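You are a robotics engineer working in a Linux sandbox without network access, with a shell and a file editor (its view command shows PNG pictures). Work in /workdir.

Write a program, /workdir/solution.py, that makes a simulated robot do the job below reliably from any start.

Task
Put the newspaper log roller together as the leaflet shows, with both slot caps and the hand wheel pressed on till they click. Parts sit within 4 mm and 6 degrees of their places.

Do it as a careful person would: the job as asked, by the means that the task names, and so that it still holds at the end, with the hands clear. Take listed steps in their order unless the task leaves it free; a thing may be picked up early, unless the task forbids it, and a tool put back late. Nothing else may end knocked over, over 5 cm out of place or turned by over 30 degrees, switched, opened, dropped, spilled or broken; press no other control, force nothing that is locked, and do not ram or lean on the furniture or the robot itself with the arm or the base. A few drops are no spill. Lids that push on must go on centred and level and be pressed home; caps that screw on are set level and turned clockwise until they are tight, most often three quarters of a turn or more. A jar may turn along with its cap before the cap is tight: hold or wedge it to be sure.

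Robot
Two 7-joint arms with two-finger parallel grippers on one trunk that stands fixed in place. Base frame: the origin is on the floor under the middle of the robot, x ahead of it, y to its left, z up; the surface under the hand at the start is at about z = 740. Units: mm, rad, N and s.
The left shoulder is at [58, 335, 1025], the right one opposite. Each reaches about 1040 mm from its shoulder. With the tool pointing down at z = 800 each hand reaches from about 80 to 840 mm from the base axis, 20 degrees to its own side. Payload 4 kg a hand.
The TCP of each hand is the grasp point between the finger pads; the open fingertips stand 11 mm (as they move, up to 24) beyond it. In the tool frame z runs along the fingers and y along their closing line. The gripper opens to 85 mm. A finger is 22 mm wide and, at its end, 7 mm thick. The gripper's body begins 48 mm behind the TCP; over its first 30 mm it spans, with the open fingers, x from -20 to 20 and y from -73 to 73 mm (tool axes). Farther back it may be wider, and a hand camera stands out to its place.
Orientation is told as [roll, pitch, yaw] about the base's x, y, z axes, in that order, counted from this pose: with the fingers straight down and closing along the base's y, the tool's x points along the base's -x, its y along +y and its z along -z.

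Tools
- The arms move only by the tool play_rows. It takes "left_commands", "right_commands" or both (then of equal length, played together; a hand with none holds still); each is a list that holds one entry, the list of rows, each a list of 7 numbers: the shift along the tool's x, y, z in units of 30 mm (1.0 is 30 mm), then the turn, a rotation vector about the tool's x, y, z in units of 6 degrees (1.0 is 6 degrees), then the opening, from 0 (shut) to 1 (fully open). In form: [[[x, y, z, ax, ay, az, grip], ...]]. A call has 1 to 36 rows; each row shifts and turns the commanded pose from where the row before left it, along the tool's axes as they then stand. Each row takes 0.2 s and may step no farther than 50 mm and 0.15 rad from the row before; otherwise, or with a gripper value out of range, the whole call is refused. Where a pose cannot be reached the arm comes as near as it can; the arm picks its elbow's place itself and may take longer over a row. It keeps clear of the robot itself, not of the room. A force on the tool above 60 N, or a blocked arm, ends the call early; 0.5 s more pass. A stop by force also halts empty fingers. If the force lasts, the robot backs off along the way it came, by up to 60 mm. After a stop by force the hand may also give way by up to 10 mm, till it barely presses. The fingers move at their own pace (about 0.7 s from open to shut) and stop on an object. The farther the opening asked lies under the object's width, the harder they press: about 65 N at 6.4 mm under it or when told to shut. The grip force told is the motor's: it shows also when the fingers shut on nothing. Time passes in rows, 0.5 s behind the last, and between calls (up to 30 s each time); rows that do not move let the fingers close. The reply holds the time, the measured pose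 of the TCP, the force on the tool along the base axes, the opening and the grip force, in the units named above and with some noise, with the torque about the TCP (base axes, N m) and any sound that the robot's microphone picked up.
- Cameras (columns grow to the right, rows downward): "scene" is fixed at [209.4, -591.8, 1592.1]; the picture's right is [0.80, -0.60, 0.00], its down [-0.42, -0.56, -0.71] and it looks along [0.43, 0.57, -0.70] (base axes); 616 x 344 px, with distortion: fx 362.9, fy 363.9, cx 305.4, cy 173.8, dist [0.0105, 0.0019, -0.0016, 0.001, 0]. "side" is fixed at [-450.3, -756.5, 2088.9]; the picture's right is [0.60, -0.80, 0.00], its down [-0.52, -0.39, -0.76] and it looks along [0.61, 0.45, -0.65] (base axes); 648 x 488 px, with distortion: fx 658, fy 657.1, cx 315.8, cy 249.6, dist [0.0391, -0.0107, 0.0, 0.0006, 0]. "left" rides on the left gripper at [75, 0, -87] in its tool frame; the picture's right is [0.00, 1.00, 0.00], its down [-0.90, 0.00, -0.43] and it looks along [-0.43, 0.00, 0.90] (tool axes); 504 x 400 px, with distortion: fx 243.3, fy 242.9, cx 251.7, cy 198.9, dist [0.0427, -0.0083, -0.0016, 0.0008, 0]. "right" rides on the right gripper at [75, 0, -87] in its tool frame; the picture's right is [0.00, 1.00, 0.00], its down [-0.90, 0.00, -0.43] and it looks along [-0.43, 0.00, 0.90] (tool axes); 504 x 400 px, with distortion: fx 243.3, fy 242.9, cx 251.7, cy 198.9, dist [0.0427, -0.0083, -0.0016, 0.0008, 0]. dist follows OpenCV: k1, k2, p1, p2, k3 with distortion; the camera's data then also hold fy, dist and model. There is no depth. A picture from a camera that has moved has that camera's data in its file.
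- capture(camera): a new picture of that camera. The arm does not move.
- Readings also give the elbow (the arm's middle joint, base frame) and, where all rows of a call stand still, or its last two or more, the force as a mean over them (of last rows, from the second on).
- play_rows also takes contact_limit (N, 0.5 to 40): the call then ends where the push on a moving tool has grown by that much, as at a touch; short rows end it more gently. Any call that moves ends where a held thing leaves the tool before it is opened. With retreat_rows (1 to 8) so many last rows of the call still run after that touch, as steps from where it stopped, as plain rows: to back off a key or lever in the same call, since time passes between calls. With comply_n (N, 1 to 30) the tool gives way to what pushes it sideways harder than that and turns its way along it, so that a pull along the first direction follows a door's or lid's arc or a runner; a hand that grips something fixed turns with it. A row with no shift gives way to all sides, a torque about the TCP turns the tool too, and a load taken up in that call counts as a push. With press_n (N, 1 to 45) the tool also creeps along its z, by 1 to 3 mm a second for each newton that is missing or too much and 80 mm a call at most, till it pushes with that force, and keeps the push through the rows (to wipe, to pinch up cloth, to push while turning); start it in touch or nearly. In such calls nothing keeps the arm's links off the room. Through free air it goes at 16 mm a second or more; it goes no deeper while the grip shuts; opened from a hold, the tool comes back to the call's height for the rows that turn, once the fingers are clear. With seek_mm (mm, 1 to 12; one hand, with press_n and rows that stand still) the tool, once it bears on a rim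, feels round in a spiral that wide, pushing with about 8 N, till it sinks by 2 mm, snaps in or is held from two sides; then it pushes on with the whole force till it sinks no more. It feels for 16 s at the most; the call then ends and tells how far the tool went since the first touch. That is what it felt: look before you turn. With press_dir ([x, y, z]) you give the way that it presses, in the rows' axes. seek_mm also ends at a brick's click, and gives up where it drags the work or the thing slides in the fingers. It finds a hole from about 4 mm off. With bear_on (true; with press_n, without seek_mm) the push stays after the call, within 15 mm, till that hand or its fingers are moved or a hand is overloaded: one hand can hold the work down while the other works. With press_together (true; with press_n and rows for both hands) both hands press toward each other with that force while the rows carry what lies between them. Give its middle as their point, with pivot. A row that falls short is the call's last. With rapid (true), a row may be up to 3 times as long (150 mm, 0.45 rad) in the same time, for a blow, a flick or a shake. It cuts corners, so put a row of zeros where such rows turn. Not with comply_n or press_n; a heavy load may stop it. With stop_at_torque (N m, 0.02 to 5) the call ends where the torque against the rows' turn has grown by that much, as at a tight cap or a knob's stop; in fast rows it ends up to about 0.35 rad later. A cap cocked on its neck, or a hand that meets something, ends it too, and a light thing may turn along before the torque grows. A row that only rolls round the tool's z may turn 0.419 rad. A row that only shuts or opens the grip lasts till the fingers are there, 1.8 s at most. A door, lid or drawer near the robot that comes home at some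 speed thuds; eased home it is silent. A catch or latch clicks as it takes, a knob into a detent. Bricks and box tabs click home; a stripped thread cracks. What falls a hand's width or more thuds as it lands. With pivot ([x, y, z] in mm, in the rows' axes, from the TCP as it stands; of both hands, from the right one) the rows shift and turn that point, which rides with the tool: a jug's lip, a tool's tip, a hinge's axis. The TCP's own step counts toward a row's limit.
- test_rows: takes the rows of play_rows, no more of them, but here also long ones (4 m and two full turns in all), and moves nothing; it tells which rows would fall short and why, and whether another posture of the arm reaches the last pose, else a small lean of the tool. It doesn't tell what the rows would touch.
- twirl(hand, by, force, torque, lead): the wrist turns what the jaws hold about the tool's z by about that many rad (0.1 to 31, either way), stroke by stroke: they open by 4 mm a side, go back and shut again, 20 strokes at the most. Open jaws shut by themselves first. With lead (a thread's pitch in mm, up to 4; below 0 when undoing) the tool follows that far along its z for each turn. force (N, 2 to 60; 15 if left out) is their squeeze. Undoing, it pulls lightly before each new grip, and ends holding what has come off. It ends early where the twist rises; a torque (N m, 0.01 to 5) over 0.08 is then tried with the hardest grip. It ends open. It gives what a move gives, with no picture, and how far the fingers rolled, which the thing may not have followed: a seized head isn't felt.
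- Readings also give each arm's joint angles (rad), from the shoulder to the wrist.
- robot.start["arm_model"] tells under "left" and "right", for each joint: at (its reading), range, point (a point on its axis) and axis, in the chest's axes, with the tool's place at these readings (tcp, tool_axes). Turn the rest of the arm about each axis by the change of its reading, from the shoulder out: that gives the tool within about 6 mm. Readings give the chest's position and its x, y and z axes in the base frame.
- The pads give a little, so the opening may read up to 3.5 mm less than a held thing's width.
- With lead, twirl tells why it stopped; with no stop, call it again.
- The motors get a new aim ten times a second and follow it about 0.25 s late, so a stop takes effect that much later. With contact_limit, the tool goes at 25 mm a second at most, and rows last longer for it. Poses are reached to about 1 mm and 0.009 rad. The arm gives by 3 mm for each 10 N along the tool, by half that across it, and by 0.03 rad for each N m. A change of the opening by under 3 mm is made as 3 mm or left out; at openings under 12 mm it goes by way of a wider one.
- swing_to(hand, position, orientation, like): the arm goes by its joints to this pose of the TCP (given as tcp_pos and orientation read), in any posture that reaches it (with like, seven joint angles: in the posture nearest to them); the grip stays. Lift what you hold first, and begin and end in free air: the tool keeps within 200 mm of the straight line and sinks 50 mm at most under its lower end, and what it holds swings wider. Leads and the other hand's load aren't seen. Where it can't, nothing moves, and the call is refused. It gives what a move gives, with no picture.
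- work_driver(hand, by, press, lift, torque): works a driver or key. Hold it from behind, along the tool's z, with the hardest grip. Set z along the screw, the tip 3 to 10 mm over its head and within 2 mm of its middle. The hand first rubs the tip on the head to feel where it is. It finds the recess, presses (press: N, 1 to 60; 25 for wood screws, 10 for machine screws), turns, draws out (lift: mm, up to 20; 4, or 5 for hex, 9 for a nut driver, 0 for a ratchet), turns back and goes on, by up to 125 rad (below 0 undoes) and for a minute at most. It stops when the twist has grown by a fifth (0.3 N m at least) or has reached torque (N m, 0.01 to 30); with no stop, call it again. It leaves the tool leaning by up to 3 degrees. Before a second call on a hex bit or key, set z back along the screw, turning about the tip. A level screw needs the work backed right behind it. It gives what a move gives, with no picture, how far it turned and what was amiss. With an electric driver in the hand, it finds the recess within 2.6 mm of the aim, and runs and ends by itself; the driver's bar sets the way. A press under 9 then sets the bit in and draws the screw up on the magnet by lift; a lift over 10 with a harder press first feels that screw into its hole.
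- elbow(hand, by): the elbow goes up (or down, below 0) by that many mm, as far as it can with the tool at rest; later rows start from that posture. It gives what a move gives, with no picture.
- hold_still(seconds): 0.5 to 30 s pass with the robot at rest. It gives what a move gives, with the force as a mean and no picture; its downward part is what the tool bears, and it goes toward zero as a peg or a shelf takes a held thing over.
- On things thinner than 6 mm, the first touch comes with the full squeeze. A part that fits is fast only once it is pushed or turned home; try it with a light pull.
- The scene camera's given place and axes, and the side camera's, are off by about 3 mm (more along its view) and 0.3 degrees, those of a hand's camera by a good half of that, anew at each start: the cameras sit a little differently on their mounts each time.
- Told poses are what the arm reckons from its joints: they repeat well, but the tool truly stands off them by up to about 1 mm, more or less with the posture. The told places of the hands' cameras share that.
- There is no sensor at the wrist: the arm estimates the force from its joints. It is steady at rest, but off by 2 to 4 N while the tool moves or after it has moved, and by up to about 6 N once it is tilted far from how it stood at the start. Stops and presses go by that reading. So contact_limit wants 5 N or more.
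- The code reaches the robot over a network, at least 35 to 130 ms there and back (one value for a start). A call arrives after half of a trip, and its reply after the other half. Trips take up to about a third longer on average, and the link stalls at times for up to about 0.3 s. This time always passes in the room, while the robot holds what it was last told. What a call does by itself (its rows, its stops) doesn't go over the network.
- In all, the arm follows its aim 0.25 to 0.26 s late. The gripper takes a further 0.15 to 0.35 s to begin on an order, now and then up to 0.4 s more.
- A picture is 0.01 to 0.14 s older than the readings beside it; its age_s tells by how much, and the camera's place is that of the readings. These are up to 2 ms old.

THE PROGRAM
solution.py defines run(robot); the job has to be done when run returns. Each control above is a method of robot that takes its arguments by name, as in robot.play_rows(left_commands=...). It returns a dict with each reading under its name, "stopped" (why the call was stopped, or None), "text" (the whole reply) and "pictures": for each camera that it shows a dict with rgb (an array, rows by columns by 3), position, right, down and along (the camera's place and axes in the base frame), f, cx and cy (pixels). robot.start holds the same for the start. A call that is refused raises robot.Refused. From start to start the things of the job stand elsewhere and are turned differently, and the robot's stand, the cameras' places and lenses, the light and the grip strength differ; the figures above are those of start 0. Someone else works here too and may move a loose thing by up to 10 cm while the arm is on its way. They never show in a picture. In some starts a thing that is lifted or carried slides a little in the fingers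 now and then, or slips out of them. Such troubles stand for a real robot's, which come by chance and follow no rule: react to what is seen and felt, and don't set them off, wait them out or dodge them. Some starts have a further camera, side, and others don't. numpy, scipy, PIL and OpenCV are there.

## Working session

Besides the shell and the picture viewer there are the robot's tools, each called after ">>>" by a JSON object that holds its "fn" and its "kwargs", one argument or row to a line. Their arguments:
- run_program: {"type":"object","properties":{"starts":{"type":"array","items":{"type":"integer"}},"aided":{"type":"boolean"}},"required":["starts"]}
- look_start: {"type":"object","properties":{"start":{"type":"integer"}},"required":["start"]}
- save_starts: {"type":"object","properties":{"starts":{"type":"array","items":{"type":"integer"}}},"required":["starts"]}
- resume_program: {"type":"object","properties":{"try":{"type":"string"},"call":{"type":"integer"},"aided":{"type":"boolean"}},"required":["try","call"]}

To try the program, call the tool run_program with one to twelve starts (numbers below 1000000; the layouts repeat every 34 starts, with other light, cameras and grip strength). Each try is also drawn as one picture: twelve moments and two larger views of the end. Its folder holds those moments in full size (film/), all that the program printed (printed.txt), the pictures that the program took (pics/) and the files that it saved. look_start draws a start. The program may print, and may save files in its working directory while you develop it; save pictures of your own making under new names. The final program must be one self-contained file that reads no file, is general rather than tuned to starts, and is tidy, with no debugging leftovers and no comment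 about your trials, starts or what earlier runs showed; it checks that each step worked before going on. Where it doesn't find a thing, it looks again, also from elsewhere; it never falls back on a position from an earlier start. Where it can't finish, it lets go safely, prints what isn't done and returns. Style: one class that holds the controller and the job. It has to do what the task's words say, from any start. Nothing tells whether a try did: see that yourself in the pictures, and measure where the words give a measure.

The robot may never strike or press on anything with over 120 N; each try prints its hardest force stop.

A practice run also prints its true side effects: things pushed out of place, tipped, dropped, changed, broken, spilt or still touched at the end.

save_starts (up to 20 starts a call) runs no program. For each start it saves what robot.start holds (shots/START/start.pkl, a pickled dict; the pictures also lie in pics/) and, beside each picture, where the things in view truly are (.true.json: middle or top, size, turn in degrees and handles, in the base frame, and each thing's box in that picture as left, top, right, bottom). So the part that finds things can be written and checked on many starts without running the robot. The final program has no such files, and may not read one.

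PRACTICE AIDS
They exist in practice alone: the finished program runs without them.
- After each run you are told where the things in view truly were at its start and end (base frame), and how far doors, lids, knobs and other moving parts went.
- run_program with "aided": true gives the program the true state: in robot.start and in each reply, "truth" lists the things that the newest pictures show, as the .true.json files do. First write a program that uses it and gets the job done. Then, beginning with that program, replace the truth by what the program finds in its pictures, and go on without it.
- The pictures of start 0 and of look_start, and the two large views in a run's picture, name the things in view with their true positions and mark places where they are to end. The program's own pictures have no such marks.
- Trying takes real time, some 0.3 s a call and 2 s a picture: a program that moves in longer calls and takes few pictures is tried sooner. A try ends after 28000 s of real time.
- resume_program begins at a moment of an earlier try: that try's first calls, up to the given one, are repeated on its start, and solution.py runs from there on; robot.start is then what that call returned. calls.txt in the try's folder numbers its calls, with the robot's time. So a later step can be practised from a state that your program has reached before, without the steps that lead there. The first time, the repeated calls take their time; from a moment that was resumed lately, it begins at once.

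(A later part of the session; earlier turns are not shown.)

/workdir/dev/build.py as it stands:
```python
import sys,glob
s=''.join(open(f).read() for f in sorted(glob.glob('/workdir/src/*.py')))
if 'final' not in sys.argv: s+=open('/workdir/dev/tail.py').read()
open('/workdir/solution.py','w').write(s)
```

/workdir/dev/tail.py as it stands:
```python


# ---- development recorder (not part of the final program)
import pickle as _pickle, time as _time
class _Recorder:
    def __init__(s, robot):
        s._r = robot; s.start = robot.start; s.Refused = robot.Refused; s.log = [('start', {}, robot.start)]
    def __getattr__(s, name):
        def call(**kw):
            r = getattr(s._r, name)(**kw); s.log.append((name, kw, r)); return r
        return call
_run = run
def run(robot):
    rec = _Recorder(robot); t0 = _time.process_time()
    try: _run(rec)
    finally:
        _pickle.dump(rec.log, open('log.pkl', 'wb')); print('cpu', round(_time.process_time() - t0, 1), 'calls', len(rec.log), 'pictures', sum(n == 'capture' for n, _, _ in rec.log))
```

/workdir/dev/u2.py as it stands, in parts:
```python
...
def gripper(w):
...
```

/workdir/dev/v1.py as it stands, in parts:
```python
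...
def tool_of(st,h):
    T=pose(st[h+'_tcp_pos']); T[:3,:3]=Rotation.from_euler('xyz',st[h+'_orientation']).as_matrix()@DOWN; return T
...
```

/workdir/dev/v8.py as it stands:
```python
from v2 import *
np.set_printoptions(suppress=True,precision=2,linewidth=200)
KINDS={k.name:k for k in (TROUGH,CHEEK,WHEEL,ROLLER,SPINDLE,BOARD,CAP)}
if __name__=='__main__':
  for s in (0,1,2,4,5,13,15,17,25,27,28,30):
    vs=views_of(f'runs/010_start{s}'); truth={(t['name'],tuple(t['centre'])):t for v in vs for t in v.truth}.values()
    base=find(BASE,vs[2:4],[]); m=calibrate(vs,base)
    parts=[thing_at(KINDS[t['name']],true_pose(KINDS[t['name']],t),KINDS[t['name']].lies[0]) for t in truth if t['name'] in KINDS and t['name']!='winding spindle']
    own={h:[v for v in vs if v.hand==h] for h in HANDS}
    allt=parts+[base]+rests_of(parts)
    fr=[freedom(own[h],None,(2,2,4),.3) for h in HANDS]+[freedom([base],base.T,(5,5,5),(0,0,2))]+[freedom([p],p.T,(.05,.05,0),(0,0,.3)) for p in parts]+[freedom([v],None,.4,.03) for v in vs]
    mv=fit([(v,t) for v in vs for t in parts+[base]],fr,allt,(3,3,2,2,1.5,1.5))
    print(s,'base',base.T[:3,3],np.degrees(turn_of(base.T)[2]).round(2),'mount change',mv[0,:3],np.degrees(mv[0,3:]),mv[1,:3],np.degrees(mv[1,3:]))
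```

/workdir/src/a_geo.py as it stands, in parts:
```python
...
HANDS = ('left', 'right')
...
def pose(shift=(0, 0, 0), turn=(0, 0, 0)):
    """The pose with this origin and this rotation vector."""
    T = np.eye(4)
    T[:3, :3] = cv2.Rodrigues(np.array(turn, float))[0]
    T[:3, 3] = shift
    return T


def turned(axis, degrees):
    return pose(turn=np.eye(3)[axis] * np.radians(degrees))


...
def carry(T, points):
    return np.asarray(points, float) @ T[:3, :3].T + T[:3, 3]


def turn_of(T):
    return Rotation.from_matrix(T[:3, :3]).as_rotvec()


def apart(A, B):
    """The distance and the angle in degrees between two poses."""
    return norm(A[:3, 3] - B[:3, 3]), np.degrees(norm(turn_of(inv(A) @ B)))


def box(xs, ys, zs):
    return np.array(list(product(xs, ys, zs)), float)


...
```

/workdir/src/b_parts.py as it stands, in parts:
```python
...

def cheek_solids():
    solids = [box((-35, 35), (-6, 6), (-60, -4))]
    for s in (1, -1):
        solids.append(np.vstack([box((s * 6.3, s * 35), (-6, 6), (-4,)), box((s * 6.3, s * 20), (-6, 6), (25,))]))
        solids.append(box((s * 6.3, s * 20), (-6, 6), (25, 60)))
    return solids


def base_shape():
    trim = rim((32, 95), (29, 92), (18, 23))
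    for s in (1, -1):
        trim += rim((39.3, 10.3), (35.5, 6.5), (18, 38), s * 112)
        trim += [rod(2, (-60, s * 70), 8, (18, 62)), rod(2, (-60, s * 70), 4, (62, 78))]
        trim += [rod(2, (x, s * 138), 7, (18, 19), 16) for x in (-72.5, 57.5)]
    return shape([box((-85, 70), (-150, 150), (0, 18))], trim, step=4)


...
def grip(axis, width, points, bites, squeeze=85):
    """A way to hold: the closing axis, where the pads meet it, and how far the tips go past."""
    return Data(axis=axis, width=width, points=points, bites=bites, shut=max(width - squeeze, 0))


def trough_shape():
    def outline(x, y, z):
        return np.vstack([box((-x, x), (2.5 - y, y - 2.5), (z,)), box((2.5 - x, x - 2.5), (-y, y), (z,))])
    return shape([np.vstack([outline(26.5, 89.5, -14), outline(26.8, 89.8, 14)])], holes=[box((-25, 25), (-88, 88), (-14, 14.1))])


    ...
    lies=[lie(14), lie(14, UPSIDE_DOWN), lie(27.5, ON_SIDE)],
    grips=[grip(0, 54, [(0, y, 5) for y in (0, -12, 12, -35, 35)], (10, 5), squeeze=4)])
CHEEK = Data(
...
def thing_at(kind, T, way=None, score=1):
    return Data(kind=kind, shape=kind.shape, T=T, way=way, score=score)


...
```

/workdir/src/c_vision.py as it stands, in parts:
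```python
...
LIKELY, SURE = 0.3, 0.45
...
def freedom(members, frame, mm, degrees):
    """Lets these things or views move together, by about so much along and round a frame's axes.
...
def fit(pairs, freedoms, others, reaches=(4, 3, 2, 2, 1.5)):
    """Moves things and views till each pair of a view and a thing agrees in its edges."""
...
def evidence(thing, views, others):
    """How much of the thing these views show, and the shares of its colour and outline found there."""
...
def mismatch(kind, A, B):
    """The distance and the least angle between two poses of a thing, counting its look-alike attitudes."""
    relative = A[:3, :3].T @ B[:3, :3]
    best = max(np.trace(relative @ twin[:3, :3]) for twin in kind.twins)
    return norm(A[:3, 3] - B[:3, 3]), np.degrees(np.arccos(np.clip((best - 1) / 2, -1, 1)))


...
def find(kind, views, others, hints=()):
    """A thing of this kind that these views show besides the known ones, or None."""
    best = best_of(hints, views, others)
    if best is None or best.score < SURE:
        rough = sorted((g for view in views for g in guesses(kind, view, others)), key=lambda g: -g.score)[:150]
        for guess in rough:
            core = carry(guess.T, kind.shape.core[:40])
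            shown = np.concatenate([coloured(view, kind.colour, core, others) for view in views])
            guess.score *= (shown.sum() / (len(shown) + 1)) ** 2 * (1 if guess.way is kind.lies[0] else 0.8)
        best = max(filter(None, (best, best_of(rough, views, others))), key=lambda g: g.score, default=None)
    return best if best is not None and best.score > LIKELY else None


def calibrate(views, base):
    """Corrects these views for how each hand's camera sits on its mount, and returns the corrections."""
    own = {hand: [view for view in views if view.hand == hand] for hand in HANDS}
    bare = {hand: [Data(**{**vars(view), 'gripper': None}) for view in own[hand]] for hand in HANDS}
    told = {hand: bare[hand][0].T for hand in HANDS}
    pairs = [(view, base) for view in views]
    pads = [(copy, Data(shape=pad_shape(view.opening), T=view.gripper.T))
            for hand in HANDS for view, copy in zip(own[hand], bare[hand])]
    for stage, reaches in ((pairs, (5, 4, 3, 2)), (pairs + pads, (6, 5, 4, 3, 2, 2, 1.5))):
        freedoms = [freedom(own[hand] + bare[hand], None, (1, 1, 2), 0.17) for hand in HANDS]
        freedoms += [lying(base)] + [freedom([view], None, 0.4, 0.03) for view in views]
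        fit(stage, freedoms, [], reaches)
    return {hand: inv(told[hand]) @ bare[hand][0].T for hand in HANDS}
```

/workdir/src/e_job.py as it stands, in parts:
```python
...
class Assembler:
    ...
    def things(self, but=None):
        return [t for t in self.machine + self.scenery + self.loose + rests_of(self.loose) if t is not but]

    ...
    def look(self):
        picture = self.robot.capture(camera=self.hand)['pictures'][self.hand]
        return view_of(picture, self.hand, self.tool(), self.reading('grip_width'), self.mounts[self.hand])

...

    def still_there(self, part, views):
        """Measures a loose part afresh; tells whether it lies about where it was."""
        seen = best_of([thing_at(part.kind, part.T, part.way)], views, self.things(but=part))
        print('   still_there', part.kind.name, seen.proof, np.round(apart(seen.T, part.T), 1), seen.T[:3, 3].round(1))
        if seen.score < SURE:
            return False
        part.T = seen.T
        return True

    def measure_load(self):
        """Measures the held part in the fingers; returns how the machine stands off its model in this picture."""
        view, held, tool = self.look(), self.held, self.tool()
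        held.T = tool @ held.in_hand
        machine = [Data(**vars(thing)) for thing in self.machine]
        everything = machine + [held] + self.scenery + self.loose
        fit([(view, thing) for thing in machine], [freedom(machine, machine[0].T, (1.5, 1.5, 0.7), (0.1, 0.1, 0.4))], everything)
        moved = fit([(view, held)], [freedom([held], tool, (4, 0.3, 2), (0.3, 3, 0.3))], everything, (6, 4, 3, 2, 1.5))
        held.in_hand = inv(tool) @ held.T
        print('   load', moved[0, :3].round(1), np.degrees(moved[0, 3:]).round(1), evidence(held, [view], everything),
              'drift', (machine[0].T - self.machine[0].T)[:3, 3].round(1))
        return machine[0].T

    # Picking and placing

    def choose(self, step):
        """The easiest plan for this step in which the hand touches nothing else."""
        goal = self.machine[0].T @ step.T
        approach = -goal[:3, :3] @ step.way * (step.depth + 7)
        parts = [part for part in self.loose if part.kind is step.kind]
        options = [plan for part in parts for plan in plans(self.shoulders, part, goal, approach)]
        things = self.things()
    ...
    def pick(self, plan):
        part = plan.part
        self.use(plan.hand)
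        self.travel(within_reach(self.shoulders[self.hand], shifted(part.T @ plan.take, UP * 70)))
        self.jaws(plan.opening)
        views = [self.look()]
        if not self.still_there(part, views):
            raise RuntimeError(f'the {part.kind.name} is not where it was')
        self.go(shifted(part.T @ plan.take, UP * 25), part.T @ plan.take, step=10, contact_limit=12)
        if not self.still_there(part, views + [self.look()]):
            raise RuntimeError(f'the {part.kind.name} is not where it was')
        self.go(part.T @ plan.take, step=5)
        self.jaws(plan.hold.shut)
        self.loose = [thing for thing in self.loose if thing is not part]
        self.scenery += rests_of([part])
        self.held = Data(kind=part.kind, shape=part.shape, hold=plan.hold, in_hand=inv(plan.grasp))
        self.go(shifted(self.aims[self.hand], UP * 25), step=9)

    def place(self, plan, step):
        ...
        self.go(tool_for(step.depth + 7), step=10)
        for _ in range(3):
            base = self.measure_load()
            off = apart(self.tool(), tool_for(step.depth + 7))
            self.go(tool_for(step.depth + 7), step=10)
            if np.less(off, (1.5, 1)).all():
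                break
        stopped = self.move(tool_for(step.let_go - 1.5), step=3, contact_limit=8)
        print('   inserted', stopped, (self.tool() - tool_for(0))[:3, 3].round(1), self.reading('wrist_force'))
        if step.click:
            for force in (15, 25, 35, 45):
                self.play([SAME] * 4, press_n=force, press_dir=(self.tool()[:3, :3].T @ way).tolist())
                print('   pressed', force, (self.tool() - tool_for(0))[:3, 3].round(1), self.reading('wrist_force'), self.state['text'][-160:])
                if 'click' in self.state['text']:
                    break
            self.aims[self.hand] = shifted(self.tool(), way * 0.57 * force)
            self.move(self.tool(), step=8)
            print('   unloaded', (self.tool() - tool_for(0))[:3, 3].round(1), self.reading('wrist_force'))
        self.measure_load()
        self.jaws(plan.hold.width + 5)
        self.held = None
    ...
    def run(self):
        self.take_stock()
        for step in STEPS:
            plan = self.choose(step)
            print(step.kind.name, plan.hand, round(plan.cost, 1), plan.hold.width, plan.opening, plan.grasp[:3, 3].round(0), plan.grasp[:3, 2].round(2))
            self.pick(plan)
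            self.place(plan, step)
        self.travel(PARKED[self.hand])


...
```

View /workdir/view/a.png

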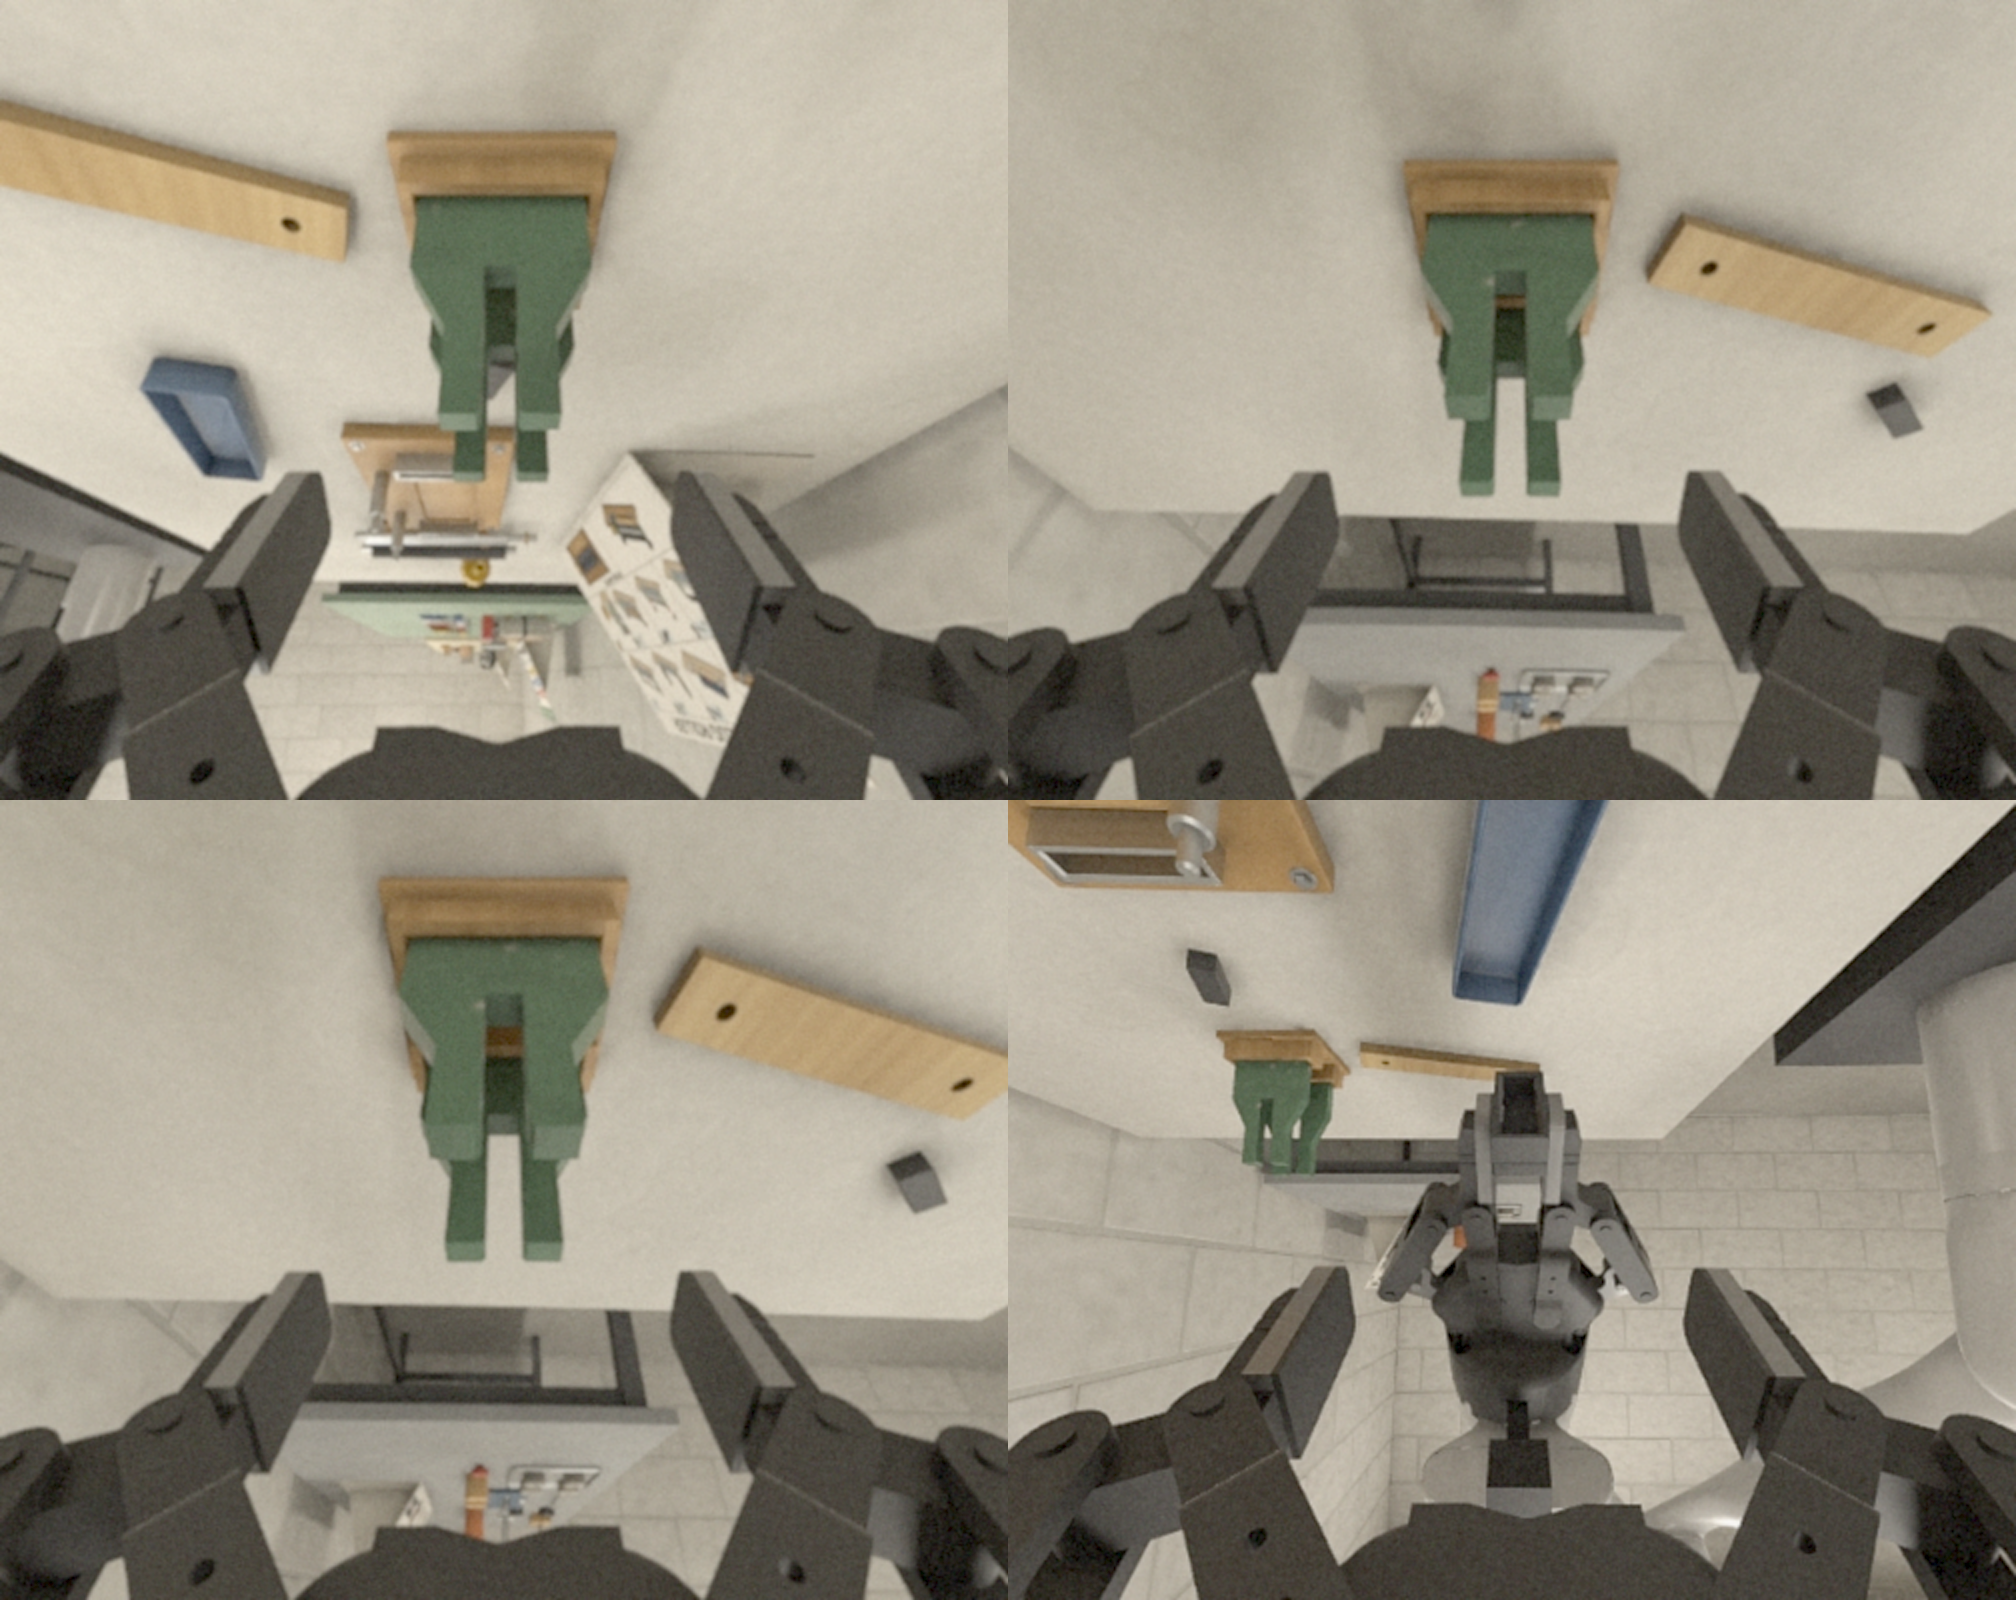

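```bash
cd /workdir && cat > dev/t1.py <<'E'
# trace of calls with the true pose of the thing nearest the hand, in the tool's frame
from v8 import *
L=log(sys.argv[1]); lo,hi=map(int,sys.argv[2:4]); st=None; h='right'
for i,(n,kw,r) in enumerate(L):
    if 't' in r: st=r
    h=kw.get('camera') or ('left' if 'left_commands' in kw else 'right' if 'right_commands' in kw else h)
    if not lo<=i<=hi: continue
    T=tool_of(st,h); s=''
    c=[t for t in r.get('truth') or [] if t['name'] in KINDS]
    if c:
        t=min(c,key=lambda t:norm(t['centre']-T[:3,3])); s=f"{t['name']} {carry(inv(T),t['centre']).round(1)} at {t['centre']} yaw {t['yaw']} tilt {t['tilt']}"
    o={k:v for k,v in kw.items() if 'commands' not in k and k not in('camera','press_dir')}
    if n=='capture': print(i,'PIC',s)
    else: print(i,h[0],st['t'],T[:3,3],'w',st[h+'_grip_width'],st[h+'_grip_force'],'F',st[h+'_wrist_force'],o or '',(r.get('stopped') or '')[:70],{k:v for k,v in r.items() if 'sound' in k or 'hear' in k} or '', s if '-a' in sys.argv else '')
E
python3 dev/t1.py runs/012_start30 28 90 -a | cut -c1-210
```

```text
28 PIC water trough [-7.7  3.2 82. ] at [453.0, 204.0, 754.0] yaw -103.0 tilt 0
29 r 71.3 [452.5 203.6 769.7] w 80.1 0.1 F [1.5, -0.3, 2.4] {'contact_limit': 12}   water trough [-1.1  0.3 15.7] at [453.0, 204.0, 754.0] yaw -103.0 tilt 0
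30 PIC water trough [-1.1  0.3 15.7] at [453.0, 204.0, 754.0] yaw -103.0 tilt 0
31 r 72.1 [452.6 203.7 768.8] w 80.4 0.0 F [1.1, 0.0, 1.8]    water trough [-1.2  0.3 14.8] at [453.0, 204.0, 754.0] yaw -103.0 tilt 0
32 r 74.4 [452.7 203.7 768.9] w 55.3 24.9 F [1.2, -0.5, 1.8]    water trough [-1.3  0.2 14.9] at [453.0, 204.0, 754.0] yaw -102.0 tilt 0
33 r 75.6 [452.6 203.7 794.7] w 55.3 24.5 F [1.5, -0.4, -1.8]    water trough [-1.2  0.3 14.7] at [453.0, 204.0, 780.0] yaw -102.0 tilt 0
34 r 78.5 [640.6  50.1 820.6] w 55.3 24.6 F [0.3, -0.4, 0.8]    water trough [-0.7  0.4 14.6] at [641.0, 51.0, 806.0] yaw -90.0 tilt 0
35 PIC water trough [-0.7  0.4 14.6] at [641.0, 51.0, 806.0] yaw -90.0 tilt 0
36 r 79.8 [639.8  50.2 795.7] w 55.3 24.3 F [1.8, -0.7, 1.1]    water trough [-0.8  0.2 14.7] at [640.0, 51.0, 781.0] yaw -90.0 tilt 0
37 PIC water trough [-0.8  0.2 14.7] at [640.0, 51.0, 781.0] yaw -90.0 tilt 0
38 r 80.8 [640.2  50.9 798.2] w 55.3 24.5 F [1.7, -0.6, -0.2]    water trough [-1.4  0.8 15.1] at [641.0, 51.0, 783.0] yaw -90.0 tilt 1
39 PIC water trough [-1.4  0.8 15.1] at [641.0, 51.0, 783.0] yaw -90.0 tilt 1
40 r 81.7 [639.8  50.8 797.7] w 55.3 24.3 F [1.7, -0.6, -0.3]    water trough [-1.3  0.2 14.6] at [640.0, 51.0, 783.0] yaw -90.0 tilt 1
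41 r 83.2 [639.8  50.2 786.8] w 55.3 24.7 F [-0.5, -1.3, 5.2] {'contact_limit': 8}   water trough [-0.8  0.2 14.8] at [640.0, 51.0, 772.0] yaw -90.0 tilt 0
42 PIC water trough [-0.8  0.2 14.8] at [640.0, 51.0, 772.0] yaw -90.0 tilt 0
43 r 85.6 [639.9  50.2 786.7] w 59.2 0.1 F [1.0, -0.7, 1.8]    water trough [-0.8  0.1 14.7] at [640.0, 51.0, 772.0] yaw -90.0 tilt 0
44 r 87.1 [639.6  50.1 812.3] w 59.2 0.0 F [0.0, -0.4, -1.0]    water trough [-3.4  0.4 40.2] at [640.0, 51.0, 772.0] yaw -90.0 tilt 0
45 r 88.0 [639.1  50.8 857.4] w 59.2 0.0 F [2.3, 0.2, -0.8]    water trough [-8.8  0.9 84.9] at [640.0, 51.0, 772.0] yaw -90.0 tilt 0
46 r 89.4 [639.1  50.9 857.6] w 85.2 0.0 F [2.3, 0.2, -0.6]    water trough [-9.   0.9 85.1] at [640.0, 51.0, 772.0] yaw -90.0 tilt 0
47 PIC water trough [-9.   0.9 85.1] at [640.0, 51.0, 772.0] yaw -90.0 tilt 0
48 r 94.4 [ 331.1 -482.  1060.9] w 85.2 0.1 F [1.9, 1.7, 0.1]    hand wheel [ 268.7 -282.9  290.4] at [679.0, -303.0, 772.0] yaw -21.0 tilt 90
49 l 98.1 [688.3 404.8 934.4] w 85.2 0.2 F [-1.7, 1.4, -0.6]    side cheek [-12.8   1.5 125.7] at [689.0, 404.0, 808.0] yaw -87.0 tilt 0
50 l 99.7 [688.3 404.9 934.4] w 38.4 0.1 F [-1.7, 1.2, -0.3]    side cheek [-12.8   1.6 125.7] at [689.0, 404.0, 808.0] yaw -87.0 tilt 0
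51 PIC side cheek [-12.8   1.6 125.7] at [689.0, 404.0, 808.0] yaw -87.0 tilt 0
52 l 103.2 [688.2 403.6 862.4] w 38.4 0.1 F [-0.4, 1.6, -0.4] {'contact_limit': 12}   side cheek [-4.7 -0.5 54.2] at [689.0, 404.0, 808.0] yaw -87.0 tilt 0
53 PIC side cheek [-4.7 -0.5 54.2] at [689.0, 404.0, 808.0] yaw -87.0 tilt 0
54 l 104.0 [688.6 404.3 864. ] w 38.4 0.2 F [-0.5, 1.1, -1.7]    side cheek [-5.5 -0.  55.7] at [689.0, 404.0, 808.0] yaw -87.0 tilt 0
55 l 105.6 [687.5 403.9 864. ] w 12.1 40.9 F [-2.1, 2.1, -1.6]    side cheek [-4.5 -0.1 55.8] at [689.0, 404.0, 808.0] yaw -87.0 tilt 0
56 l 106.7 [688.1 404.3 888.7] w 12.1 41.0 F [0.4, -1.9, -4.5]    side cheek [-5.1 -0.8 55.5] at [689.0, 405.0, 833.0] yaw -87.0 tilt 0
57 l 110.3 [641.  -61.9 925.6] w 12.1 40.5 F [-0.9, -0.2, -1.8]    side cheek [-5.8 -0.1 61.3] at [642.0, -62.0, 864.0] yaw -89.0 tilt 0
58 PIC side cheek [-5.9 -0.1 62.3] at [642.0, -62.0, 863.0] yaw -89.0 tilt 0
59 l 111.7 [637.9 -60.9 898.9] w 12.1 40.8 F [-0.1, 0.1, -0.7]    side cheek [-5.1 -0.  61.8] at [641.0, -61.0, 837.0] yaw -90.0 tilt 1
60 PIC side cheek [-5.1 -0.  61.8] at [641.0, -61.0, 837.0] yaw -90.0 tilt 1
61 l 112.6 [639.4 -60.4 898.7] w 12.1 40.1 F [-1.5, 0.5, -0.2]    side cheek [-5.4 -0.5 61.5] at [641.0, -60.0, 837.0] yaw -90.0 tilt 0
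62 PIC side cheek [-5.4 -0.5 61.5] at [641.0, -60.0, 837.0] yaw -90.0 tilt 0
63 l 113.6 [638.9 -60.7 899.5] w 12.1 40.9 F [-0.7, -0.2, -1.1]    side cheek [-5.1 -0.4 62.3] at [640.0, -60.0, 837.0] yaw -90.0 tilt 1
64 l 116.1 [638.8 -61.5 880.3] w 12.1 41.1 F [-1.6, -0.4, 0.0] {'contact_limit': 8} stopped in row 10 (left hand): the force on the tool changed by as muc  side cheek [-5.2 -0.1 62.1] at [640.0, -61.0, 818.0] y
65 PIC side cheek [-5.2 -0.1 62.1] at [640.0, -61.0, 818.0] yaw -90.0 tilt 0
66 l 117.6 [638.9 -59.9 880.2] w 16.3 0.0 F [-1.4, 0.3, -0.1]    side cheek [-4.9  2.8 62. ] at [640.0, -62.0, 818.0] yaw -90.0 tilt 0
67 l 119.5 [639.  -59.2 904.8] w 16.3 0.0 F [-0.9, 1.6, 0.1]    side cheek [-6.9  4.  86.5] at [640.0, -62.0, 818.0] yaw -90.0 tilt 0
68 l 120.4 [639.1 -58.4 949.8] w 16.3 0.0 F [-1.1, 0.9, -2.0]    side cheek [-10.4   6.1 131.3] at [640.0, -62.0, 818.0] yaw -90.0 tilt 0
69 l 122.2 [639.6 -58.2 949.5] w 85.2 0.1 F [0.5, -0.3, -1.2]    side cheek [-10.9   6.3 131. ] at [640.0, -62.0, 818.0] yaw -90.0 tilt 0
70 PIC side cheek [-10.9   6.3 131. ] at [640.0, -62.0, 818.0] yaw -90.0 tilt 0
71 l 126.5 [688.  457.1 930.7] w 85.2 0.1 F [-0.9, 0.4, -0.1]    side cheek [ -1.7   0.6 122.7] at [686.0, 456.0, 808.0] yaw -87.0 tilt 0
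72 l 128.0 [688.1 456.8 930.9] w 38.1 0.1 F [-1.1, 0.5, -0.1]    side cheek [ -1.9   0.3 122.9] at [686.0, 456.0, 808.0] yaw -87.0 tilt 0
73 PIC side cheek [ -1.9   0.3 122.9] at [686.0, 456.0, 808.0] yaw -87.0 tilt 0
74 l 131.3 [686.5 455.6 862.8] w 38.1 0.1 F [-1.4, 0.6, 1.4] {'contact_limit': 12}   side cheek [-0.3 -0.7 54.8] at [686.0, 456.0, 808.0] yaw -87.0 tilt 0
75 PIC side cheek [-0.3 -0.7 54.8] at [686.0, 456.0, 808.0] yaw -87.0 tilt 0
76 l 132.2 [687.1 456.1 863.3] w 38.1 0.0 F [-2.5, -0.4, 1.0]    side cheek [-1.2  0.3 55.3] at [686.0, 456.0, 808.0] yaw -87.0 tilt 0
77 l 133.8 [687.1 456.2 863.5] w 12.1 41.0 F [-2.6, -0.4, 1.2]    side cheek [-1.2 -0.6 55.5] at [686.0, 457.0, 808.0] yaw -87.0 tilt 0
78 l 134.9 [687.1 456.3 889.2] w 12.1 41.3 F [-0.1, 1.9, -3.6]    side cheek [-1.2 -0.5 55.2] at [686.0, 457.0, 834.0] yaw -87.0 tilt 0
79 l 137.7 [639.5 162.9 922.5] w 12.1 40.5 F [-0.5, 1.0, -2.3]    side cheek [-0.9  0.1 59.5] at [639.0, 163.0, 863.0] yaw -90.0 tilt 0
80 PIC side cheek [-0.9  0.1 59.5] at [639.0, 163.0, 863.0] yaw -90.0 tilt 0
81 l 139.1 [641.3 162.6 899.7] w 12.1 40.5 F [-0.7, 0.7, -2.5]    side cheek [-0.7  0.  59.7] at [640.0, 163.0, 840.0] yaw -90.0 tilt 1
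82 PIC side cheek [-1.7  0.  59.7] at [639.0, 163.0, 840.0] yaw -90.0 tilt 1
83 l 140.0 [642.6 163.  899.6] w 12.1 41.4 F [-0.9, 0.8, -2.6]    side cheek [-0.9 -0.6 59.6] at [641.0, 164.0, 840.0] yaw -90.0 tilt 1
84 l 142.7 [641.8 162.3 877.9] w 12.1 40.4 F [-2.4, 0.5, 1.3] {'contact_limit': 8} stopped in row 10 (left hand): the force on the tool changed by as muc  side cheek [-1.1 -0.5 59.9] at [640.0, 163.0, 818.0] ya
85 PIC side cheek [-1.1 -0.5 59.9] at [640.0, 163.0, 818.0] yaw -90.0 tilt 1
86 l 144.0 [641.8 162.3 877.9] w 16.3 0.0 F [-2.1, 0.5, 1.1]    side cheek [-1.1 -0.5 59.9] at [640.0, 163.0, 818.0] yaw -90.0 tilt 0
87 l 145.2 [641.9 163.2 902.7] w 16.3 0.0 F [0.0, 0.6, -0.9]    side cheek [-1.1  1.5 84.7] at [640.0, 162.0, 818.0] yaw -90.0 tilt 0
88 l 146.1 [642.  163.6 947.7] w 16.3 0.1 F [-0.4, 0.2, -2.7]    side cheek [ -0.8   2.1 129.7] at [640.0, 162.0, 818.0] yaw -90.0 tilt 0
89 l 148.1 [642.2 163.9 947.9] w 84.8 0.0 F [-0.3, 0.2, -2.4]    side cheek [ -1.    2.4 129.9] at [640.0, 162.0, 818.0] yaw -90.0 tilt 0
90 PIC side cheek [ -1.    2.4 129.9] at [640.0, 162.0, 818.0] yaw -90.0 tilt 0
```

```bash
cd /workdir && cat > dev/t2.py <<'E'
from v8 import *
L=log(sys.argv[1]); cmd={h:tool_of(L[0][2],h) for h in HANDS}
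for i,(n,kw,r) in enumerate(L):
    if n!='play_rows': continue
    h='left' if 'left_commands' in kw else 'right'; rows=np.array(kw[h+'_commands'][0]); old=cmd[h]
    for q in rows: cmd[h]=cmd[h]@pose(q[:3]*30,q[3:6]*np.radians(6))
    T=tool_of(r,h)
    if int(sys.argv[2])<=i<=int(sys.argv[3]): print(i,h[0],len(rows),'step',(cmd[h]-old)[:3,3].round(1),'err',(T-cmd[h])[:3,3].round(1),np.degrees(turn_of(T@inv(cmd[h]))).round(2),'STOP' if r['stopped'] else '')
    if r['stopped']: cmd[h]=T
E
python3 dev/t2.py runs/012_start30 24 92
```

```text
25 l 15 step [-302.5  326.7  122.3] err [ 0.  -0.2  0.1] [-0.13  0.26  0.06] 
26 r 21 step [ 121.   682.7 -223. ] err [ 0.5  0.1 -0.5] [-0.07  0.24  0.  ] 
27 r 2 step [0. 0. 0.] err [ 0.5  0.  -0.5] [-0.07  0.24  0.  ] 
29 r 8 step [  2.6   0.  -67.4] err [ 0.3 -0.4  0.2] [-0.21 -0.25 -0.16] 
31 r 1 step [-0.3  0.1 -0.7] err [ 0.7 -0.4 -0. ] [-0.03 -0.29 -0.12] 
32 r 2 step [0. 0. 0.] err [ 0.8 -0.4  0.1] [-0.03 -0.29 -0.12] 
33 r 3 step [ 0.1 -0.1 25. ] err [ 0.6 -0.3  0.9] [-0.03 -0.29 -0.12] 
34 r 11 step [ 187.8 -153.2   26.6] err [ 0.7 -0.7  0.1] [-0.08 -0.08 -0.28] 
36 r 3 step [ -0.7  -0.1 -24.6] err [ 0.6 -0.5 -0.2] [ 0.03 -0.06 -0.03] 
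38 r 1 step [0.2 0.4 1.3] err [ 0.8 -0.2  1. ] [-0.28 -0.16 -0.28] 
40 r 1 step [-0.1 -0.2  0.2] err [ 0.5 -0.1  0.3] [-0.06 -0.04 -0.16] 
41 r 5 step [ -0.    0.  -13.5] err [ 0.5 -0.7  2.9] [ 0.34 -0.03 -0.28] 
43 r 2 step [0. 0. 0.] err [ 0.6 -0.7  2.8] [ 0.34 -0.03 -0.33] 
44 r 4 step [-0.2  0.  27.7] err [ 0.5 -0.8  0.7] [-0.08 -0.08 -0.23] 
45 r 2 step [-0.2 -0.2 45.6] err [0.2 0.1 0.2] [-0.08 -0.08 -0.28] 
46 r 2 step [0. 0. 0.] err [0.2 0.2 0.4] [-0.08 -0.08 -0.28] 
48 r 19 step [-306.2 -532.6  202.2] err [-1.6 -0.1  1.5] [ 0.33 -0.1  -0.23] 
49 l 12 step [ 360.3  -74.2 -127.3] err [-0.4  0.3 -0.1] [0.15 0.14 0.14] 
50 l 2 step [0. 0. 0.] err [-0.4  0.4 -0.1] [0.15 0.14 0.14] 
52 l 8 step [  0.1  -1.  -71.3] err [-0.7  0.1 -0.9] [ 0.03  0.35 -0.29] 
54 l 1 step [0.1 0.5 0.7] err [-0.4  0.3 -0. ] [-0.31  0.26 -0.12] 
55 l 2 step [0. 0. 0.] err [-1.5 -0.1 -0. ] [-0.07  0.16 -0.09] 
56 l 3 step [-0.2  0.  25. ] err [-0.7  0.3 -0.3] [-0.07  0.16 -0.09] 
57 l 15 step [ -47.7 -465.2   35. ] err [-0.2 -0.7  1.6] [-0.14  0.05  0.16] 
59 l 3 step [ -2.    0.6 -26.5] err [-1.3 -0.4  1.4] [-0.15 -0.1  -0.24] 
61 l 1 step [0.7 0.  0.2] err [-0.5  0.1  1. ] [-0.27  0.2   0.21] 
63 l 1 step [-0.5 -0.2  0.2] err [-0.5 -0.1  1.6] [-0.18 -0.1   0.04] 
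64 l 10 step [  0.    0.1 -28.5] err [-0.6 -0.9 10.9] [-0.07 -0.27  0.05] STOP
66 l 2 step [0. 0. 0.] err [ 0.1  1.6 -0.1] [0.23 0.4  0.08] 
67 l 3 step [ 0.1  1.6 24.9] err [ 0.1  0.7 -0.4] [ 0.17  0.29 -0.04] 
68 l 2 step [ 0.1  0.7 44.6] err [0.1 0.8 0. ] [0.29 0.29 0.03] 
69 l 2 step [0. 0. 0.] err [ 0.6  1.  -0.3] [0.29 0.29 0.03] 
71 l 15 step [ 47.7 515.2 -18.9] err [ 1.3  1.1 -0.2] [ 0.1   0.45 -0.07] 
72 l 2 step [0. 0. 0.] err [1.4 0.8 0. ] [ 0.11  0.39 -0.07] 
74 l 8 step [ -0.6  -1.  -67.5] err [ 0.3  0.5 -0.6] [-0.14  0.66 -0.06] 
76 l 1 step [0.2 0.5 0.4] err [ 0.8  0.5 -0.5] [ 0.1   0.56 -0.19] 
77 l 2 step [0. 0. 0.] err [ 0.8  0.6 -0.3] [ 0.1   0.56 -0.19] 
78 l 3 step [-0.3 -0.1 25. ] err [1.1 0.8 0.4] [ 0.1   0.56 -0.19] 
79 l 10 step [ -47.3 -293.1   33.7] err [ 0.7  0.5 -0. ] [ 0.03  0.26 -0.16] 
81 l 3 step [  1.7  -0.3 -23.3] err [0.9 0.5 0.5] [ 0.19  0.3  -0.29] 
83 l 1 step [ 1.2 -0.1  0.1] err [0.9 1.  0.3] [ 0.2   0.24 -0.34] 
84 l 10 step [  0.1  -0.  -28.5] err [0.  0.3 7.1] [-0.03  0.19 -0.22] STOP
86 l 2 step [0. 0. 0.] err [0. 0. 0.] [0. 0. 0.] 
87 l 3 step [ 0.  0. 25.] err [ 0.1  0.9 -0.2] [ 0.06 -0.11 -0.05] 
88 l 2 step [ 0.1  0.9 44.8] err [ 0.1  0.4 -0. ] [0. 0. 0.] 
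89 l 2 step [0. 0. 0.] err [0.3 0.7 0.2] [0. 0. 0.] 
91 l 14 step [-312.   316.4  112.3] err [-0.4  0.2  1.1] [-0.04  0.11  0.18] 
92 r 16 step [ 308.5  344.7 -217.6] err [0.3 1.1 3.4] [ 0.33 -0.32 -0.06] 
```

```bash
cd /workdir && python3 - <<'E'
p='src/b_parts.py'; s=open(p).read()
old=s[s.index('def cheek_solids'):s.index('def base_shape')]
new='''def cheek_solids():
    def prong(*levels):
        return np.vstack([box((s * inner, s * outer), (-6, 6), (z,)) for inner, outer, z in levels])
    solids = [box((-35, 35), (-6, 6), (-60, -4))]
    for s in (1, -1):
        solids += [prong((6.3, 35, -4), (6.3, 19.7, 25)), prong((6.3, 19.7, 25), (6.3, 19.7, 57), (7.7, 19.7, 60))]
    return solids


'''
s=s.replace(old,new)
s=s.replace("outline(26.5, 89.5, -14), outline(26.8, 89.8, 14)","outline(26.6, 89.6, -14), outline(27.1, 90.1, 14)").replace("grip(0, 54,","grip(0, 55,").replace("squeeze=4","squeeze=5")
open(p,'w').write(s)

p='src/c_vision.py'; s=open(p).read()
s=s.replace('''def calibrate(views, base):''','''def in_fingers(view, held, others):
    """Where a held part is: it may have slid or turned between the pads since it was gripped."""
    tool, options = view.gripper.T, []
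    for x, z, angle in product((0, -5, 5), (0, -4, 4, 8, 12), (0, -4, 4)):
        part = thing_at(held.kind, tool @ pose((x, 0, z)) @ turned(1, angle) @ held.gripped)
        fit([(view, part)], [freedom([part], tool, (1.5, 0.3, 2), (0.3, 1, 0.3))], others, (6, 4, 2.5, 1.5))
        slide = inv(tool) @ part.T @ inv(held.gripped)
        part.proof = evidence(part, [view], others)
        part.score = part.proof.score - 0.012 * (abs(slide[0, 3]) + np.degrees(abs(slide[0, 2]))) - 0.003 * abs(slide[2, 3])
        options.append(part)
    return max(options, key=lambda part: part.score)


def calibrate(views, base):''')
s=s.replace("if best is None or best.score < SURE:","if best is None or best.score < 0.7:")
open(p,'w').write(s)

p='src/e_job.py'; s=open(p).read()
old=s[s.index('    def still_there'):s.index('    # Picking and placing')]
new='''    def still_there(self, part, views):
        """Measures a loose part afresh; tells whether it lies about where it was."""
        others = [t for t in self.things(but=part) if not (t.shape is part.way.rest and apart(t.T, part.T)[0] < 80)]
        seen = find(part.kind, views, others, [thing_at(part.kind, part.T, part.way)])
        if seen is None:
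            return False
        print('   seen', round(seen.score, 2), np.round(mismatch(part.kind, seen.T, part.T), 1), end='')
        part.T = min((seen.T @ twin for twin in part.kind.twins), key=lambda T: apart(T, part.T)[1])
        return True

    def measure_load(self):
        """Measures the held part in the fingers; returns the base's pose as this picture shows it."""
        view, held, tool = self.look(), self.held, self.tool()
        seen = in_fingers(view, held, self.scenery + self.loose)
        held.in_hand = inv(tool) @ seen.T
        machine = [Data(**vars(thing)) for thing in self.machine]
        fit([(view, thing) for thing in machine], [freedom(machine, machine[0].T, (1.5, 1.5, 0.7), (0.1, 0.1, 0.4))],
            machine + [seen] + self.scenery + self.loose)
        slide = held.in_hand @ inv(held.gripped)
        print('\\n   load', slide[:3, 3].round(1), np.degrees(turn_of(slide)).round(1), round(seen.proof.score, 2),
              'drift', (machine[0].T - self.machine[0].T)[:3, 3].round(1), end='')
        return machine[0].T

'''
s=s.replace(old,new)
s=s.replace("hold=plan.hold, in_hand=inv(plan.grasp))","hold=plan.hold, gripped=inv(plan.grasp), in_hand=inv(plan.grasp))")
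s=s.replace("print('   inserted', stopped,","print('\\n   inserted', bool(stopped),").replace("self.state['text'][-160:])","self.state['text'][-100:].replace('\\n', '|'))")
s=s.replace("            print(step.kind.name, plan.hand","            print('\\n', step.kind.name, plan.hand")
open(p,'w').write(s)
E
python3 dev/build.py
```

```text
(no output)
```

>>> {"fn": "run_program", "kwargs": {
  "starts": [30],
  "aided": true
}}

```text
start 30: the program ran to its end; ended at 394 s after 237 calls; force stops 0; side effects: none; picture: runs/013_start30/film.png
truly, at the start (base frame, mm): side cheek middle [686.0, 456.0, 808.0], turned -87.0 degrees; side cheek middle [689.0, 404.0, 808.0], turned -87.0 degrees; water trough middle [453.0, 204.0, 754.0], turned -103.0 degrees; feed board middle [519.0, 448.0, 746.0], turned 166.0 degrees; winding spindle middle [633.0, -139.0, 759.0], turned -90.0 degrees; pressure roller middle [620.0, -195.0, 764.0], turned -90.0 degrees; slot cap middle [414.0, 545.0, 748.0], turned 46.0 degrees; slot cap middle [686.0, 297.0, 748.0], turned -18.0 degrees; hand wheel middle [679.0, -303.0, 772.0], turned -21.0 degrees; shaft rest middle [620.0, -167.0, 752.0], turned -90.0 degrees; cheek holder middle [687.0, 430.0, 753.0], turned -87.0 degrees; wheel rest middle [677.0, -309.0, 749.0], turned -111.0 degrees; leaflet middle [918.0, -58.0, 873.0], turned -91.0 degrees
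truly, at the end (base frame, mm): side cheek middle [640.0, 164.0, 818.0], turned -90.0 degrees; side cheek middle [640.0, -62.0, 818.0], turned -90.0 degrees; water trough middle [639.0, 50.0, 772.0], turned -90.0 degrees; feed board middle [580.0, 50.0, 809.0], turned 90.0 degrees; winding spindle middle [641.0, 40.0, 820.0], turned -180.0 degrees; pressure roller middle [640.0, 52.0, 847.0], turned 0.0 degrees; slot cap middle [642.0, 166.0, 880.0], turned 90.0 degrees; slot cap middle [640.0, -63.0, 876.0], turned -90.0 degrees; hand wheel middle [641.0, -97.0, 820.0], turned 1.0 degrees
 0.3, 13.3]

   load [-1.4 -0.3  5.8] [ 0.2 -3.5 -0.1] 0.88 drift [ 0.2 -0.3 -0.9]
 slot cap left 0.1 19 45 [ 0.  0. 19.] [ 0.  0. -1.]
   seen 0.76 [1.  0.3]   seen 0.73 [0.1 0.1]
   load [-0.4  0.1  4.4] [-0.1 -0.7  0. ] 0.9 drift [ 0.8 -0.7 -0.3]
   load [-0.3  0.   3.2] [-0.   0.1  0. ] 0.88 drift [ 0.4 -0.3 -0.8]
   inserted True [-0.5 -0.7  9.6] [-2.8, 0.9, 0.5]
   pressed 15 [-0.2 -0.6  9.6] [-5.5, 1.5, 15.0] : [-0.4, -0.1, 1024.8]|chest axes: [[1.0, 0.0, 0.0004], [0.0, 1.0, 0.0001], [-0.0004, -0.0001, 1.0]]
   pressed 25 [-0.1 -0.9  9.5] [-8.8, 2.2, 25.0] : [-0.6, -0.1, 1024.8]|chest axes: [[1.0, 0.0, 0.0007], [0.0, 1.0, 0.0001], [-0.0007, -0.0001, 1.0]]
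   pressed 35 [ 1.2 -0.8  1.2] [-5.5, 1.0, 22.6] : [-0.6, -0.1, 1024.8]|chest axes: [[1.0, 0.0, 0.0006], [0.0, 1.0, 0.0001], [-0.0006, -0.0001, 1.0]]
   pressed 45 [ 1.5 -1.2  0.8] [-14.5, 1.9, 43.3] : [-1.2, -0.2, 1024.8]|chest axes: [[1.0, 0.0, 0.0013], [0.0, 1.0, 0.0002], [-0.0013, -0.0002, 1.0]]
   unloaded [ 1.5 -1.2  1. ] [-3.3, 0.7, 10.5]

   load [-3.9  0.1  0.1] [-0.   0.1  0. ] 0.87 drift [ 0.4 -0.7 -0.9]
 feed board left 0.5 36 62 [  0. -12.  22.] [ 0.  0. -1.]
   seen 0.83 [1.1 0.2]   seen 0.89 [0.2 0. ]
   load [-0.5  0.1  1.4] [-0.  -0.2 -0.1] 0.99 drift [ 0.3 -0.1 -1.2]
   load [-0.6  0.1  1.1] [-0.  -0.2 -0. ] 0.98 drift [ 0.   0.1 -0.8]
   inserted False [-0.1  0.4  8.2] [-0.4, 1.3, -0.4]

   load [-0.7  0.2  1.3] [-0.1 -0.1 -0. ] 0.96 drift [ 0.3  0.3 -0.8]
 hand wheel right 0.4 52 78 [ 0. -8. 10.] [ 0.  0. -1.]
   seen 0.67 [0.7 1.1]   seen 0.7 [0.1 0.1]
   load [-1.   0.1  3.7] [-0.  -0.2  0. ] 0.86 drift [ 0.4  0.2 -1.1]
   load [-0.9 -0.1  4.1] [ 0.  -0.2  0. ] 0.8 drift [-0.2  0.1 -0.8]
   inserted False [-0.6  1.4 -0.2] [1.3, -2.7, -3.1]
   pressed 15 [ 0.8  2.8 -0.7] [-0.3, -13.6, -2.0] position: [0.2, -0.3, 1024.8]|chest axes: [[1.0, 0.0, 0.0], [0.0, 1.0, 0.0003], [0.0, -0.0003, 1.0]]
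   pressed 25 [ 1.7  3.8 -0.8] [-3.0, -23.3, 0.3] n: [0.1, -0.5, 1024.8]|chest axes: [[1.0, 0.0, 0.0001], [0.0, 1.0, 0.0005], [-0.0001, -0.0005, 1.0]]
   pressed 35 [ 2.4  5.2 -0.3] [-5.6, -33.9, 3.7] 8, 1024.7]|chest axes: [[1.0, 0.0, 0.0002], [0.0, 1.0, 0.0008], [-0.0002, -0.0008, 1.0]]|heard: snap
   pressed 45 [ 2.8  5.8 -0.2] [-8.3, -41.9, 3.0] on: [-0.0, -1.0, 1024.7]|chest axes: [[1.0, 0.0, 0.0003], [0.0, 1.0, 0.001], [-0.0003, -0.001, 1.0]]
   unloaded [ 1.   4.6 -2.1] [-1.7, -13.9, -1.2]

   load [-0.1  0.  -0.1] [-0.  0.  0.] 0.0 drift [ 0.1  0.1 -0.2]cpu 74.0 calls 238 pictures 70
```

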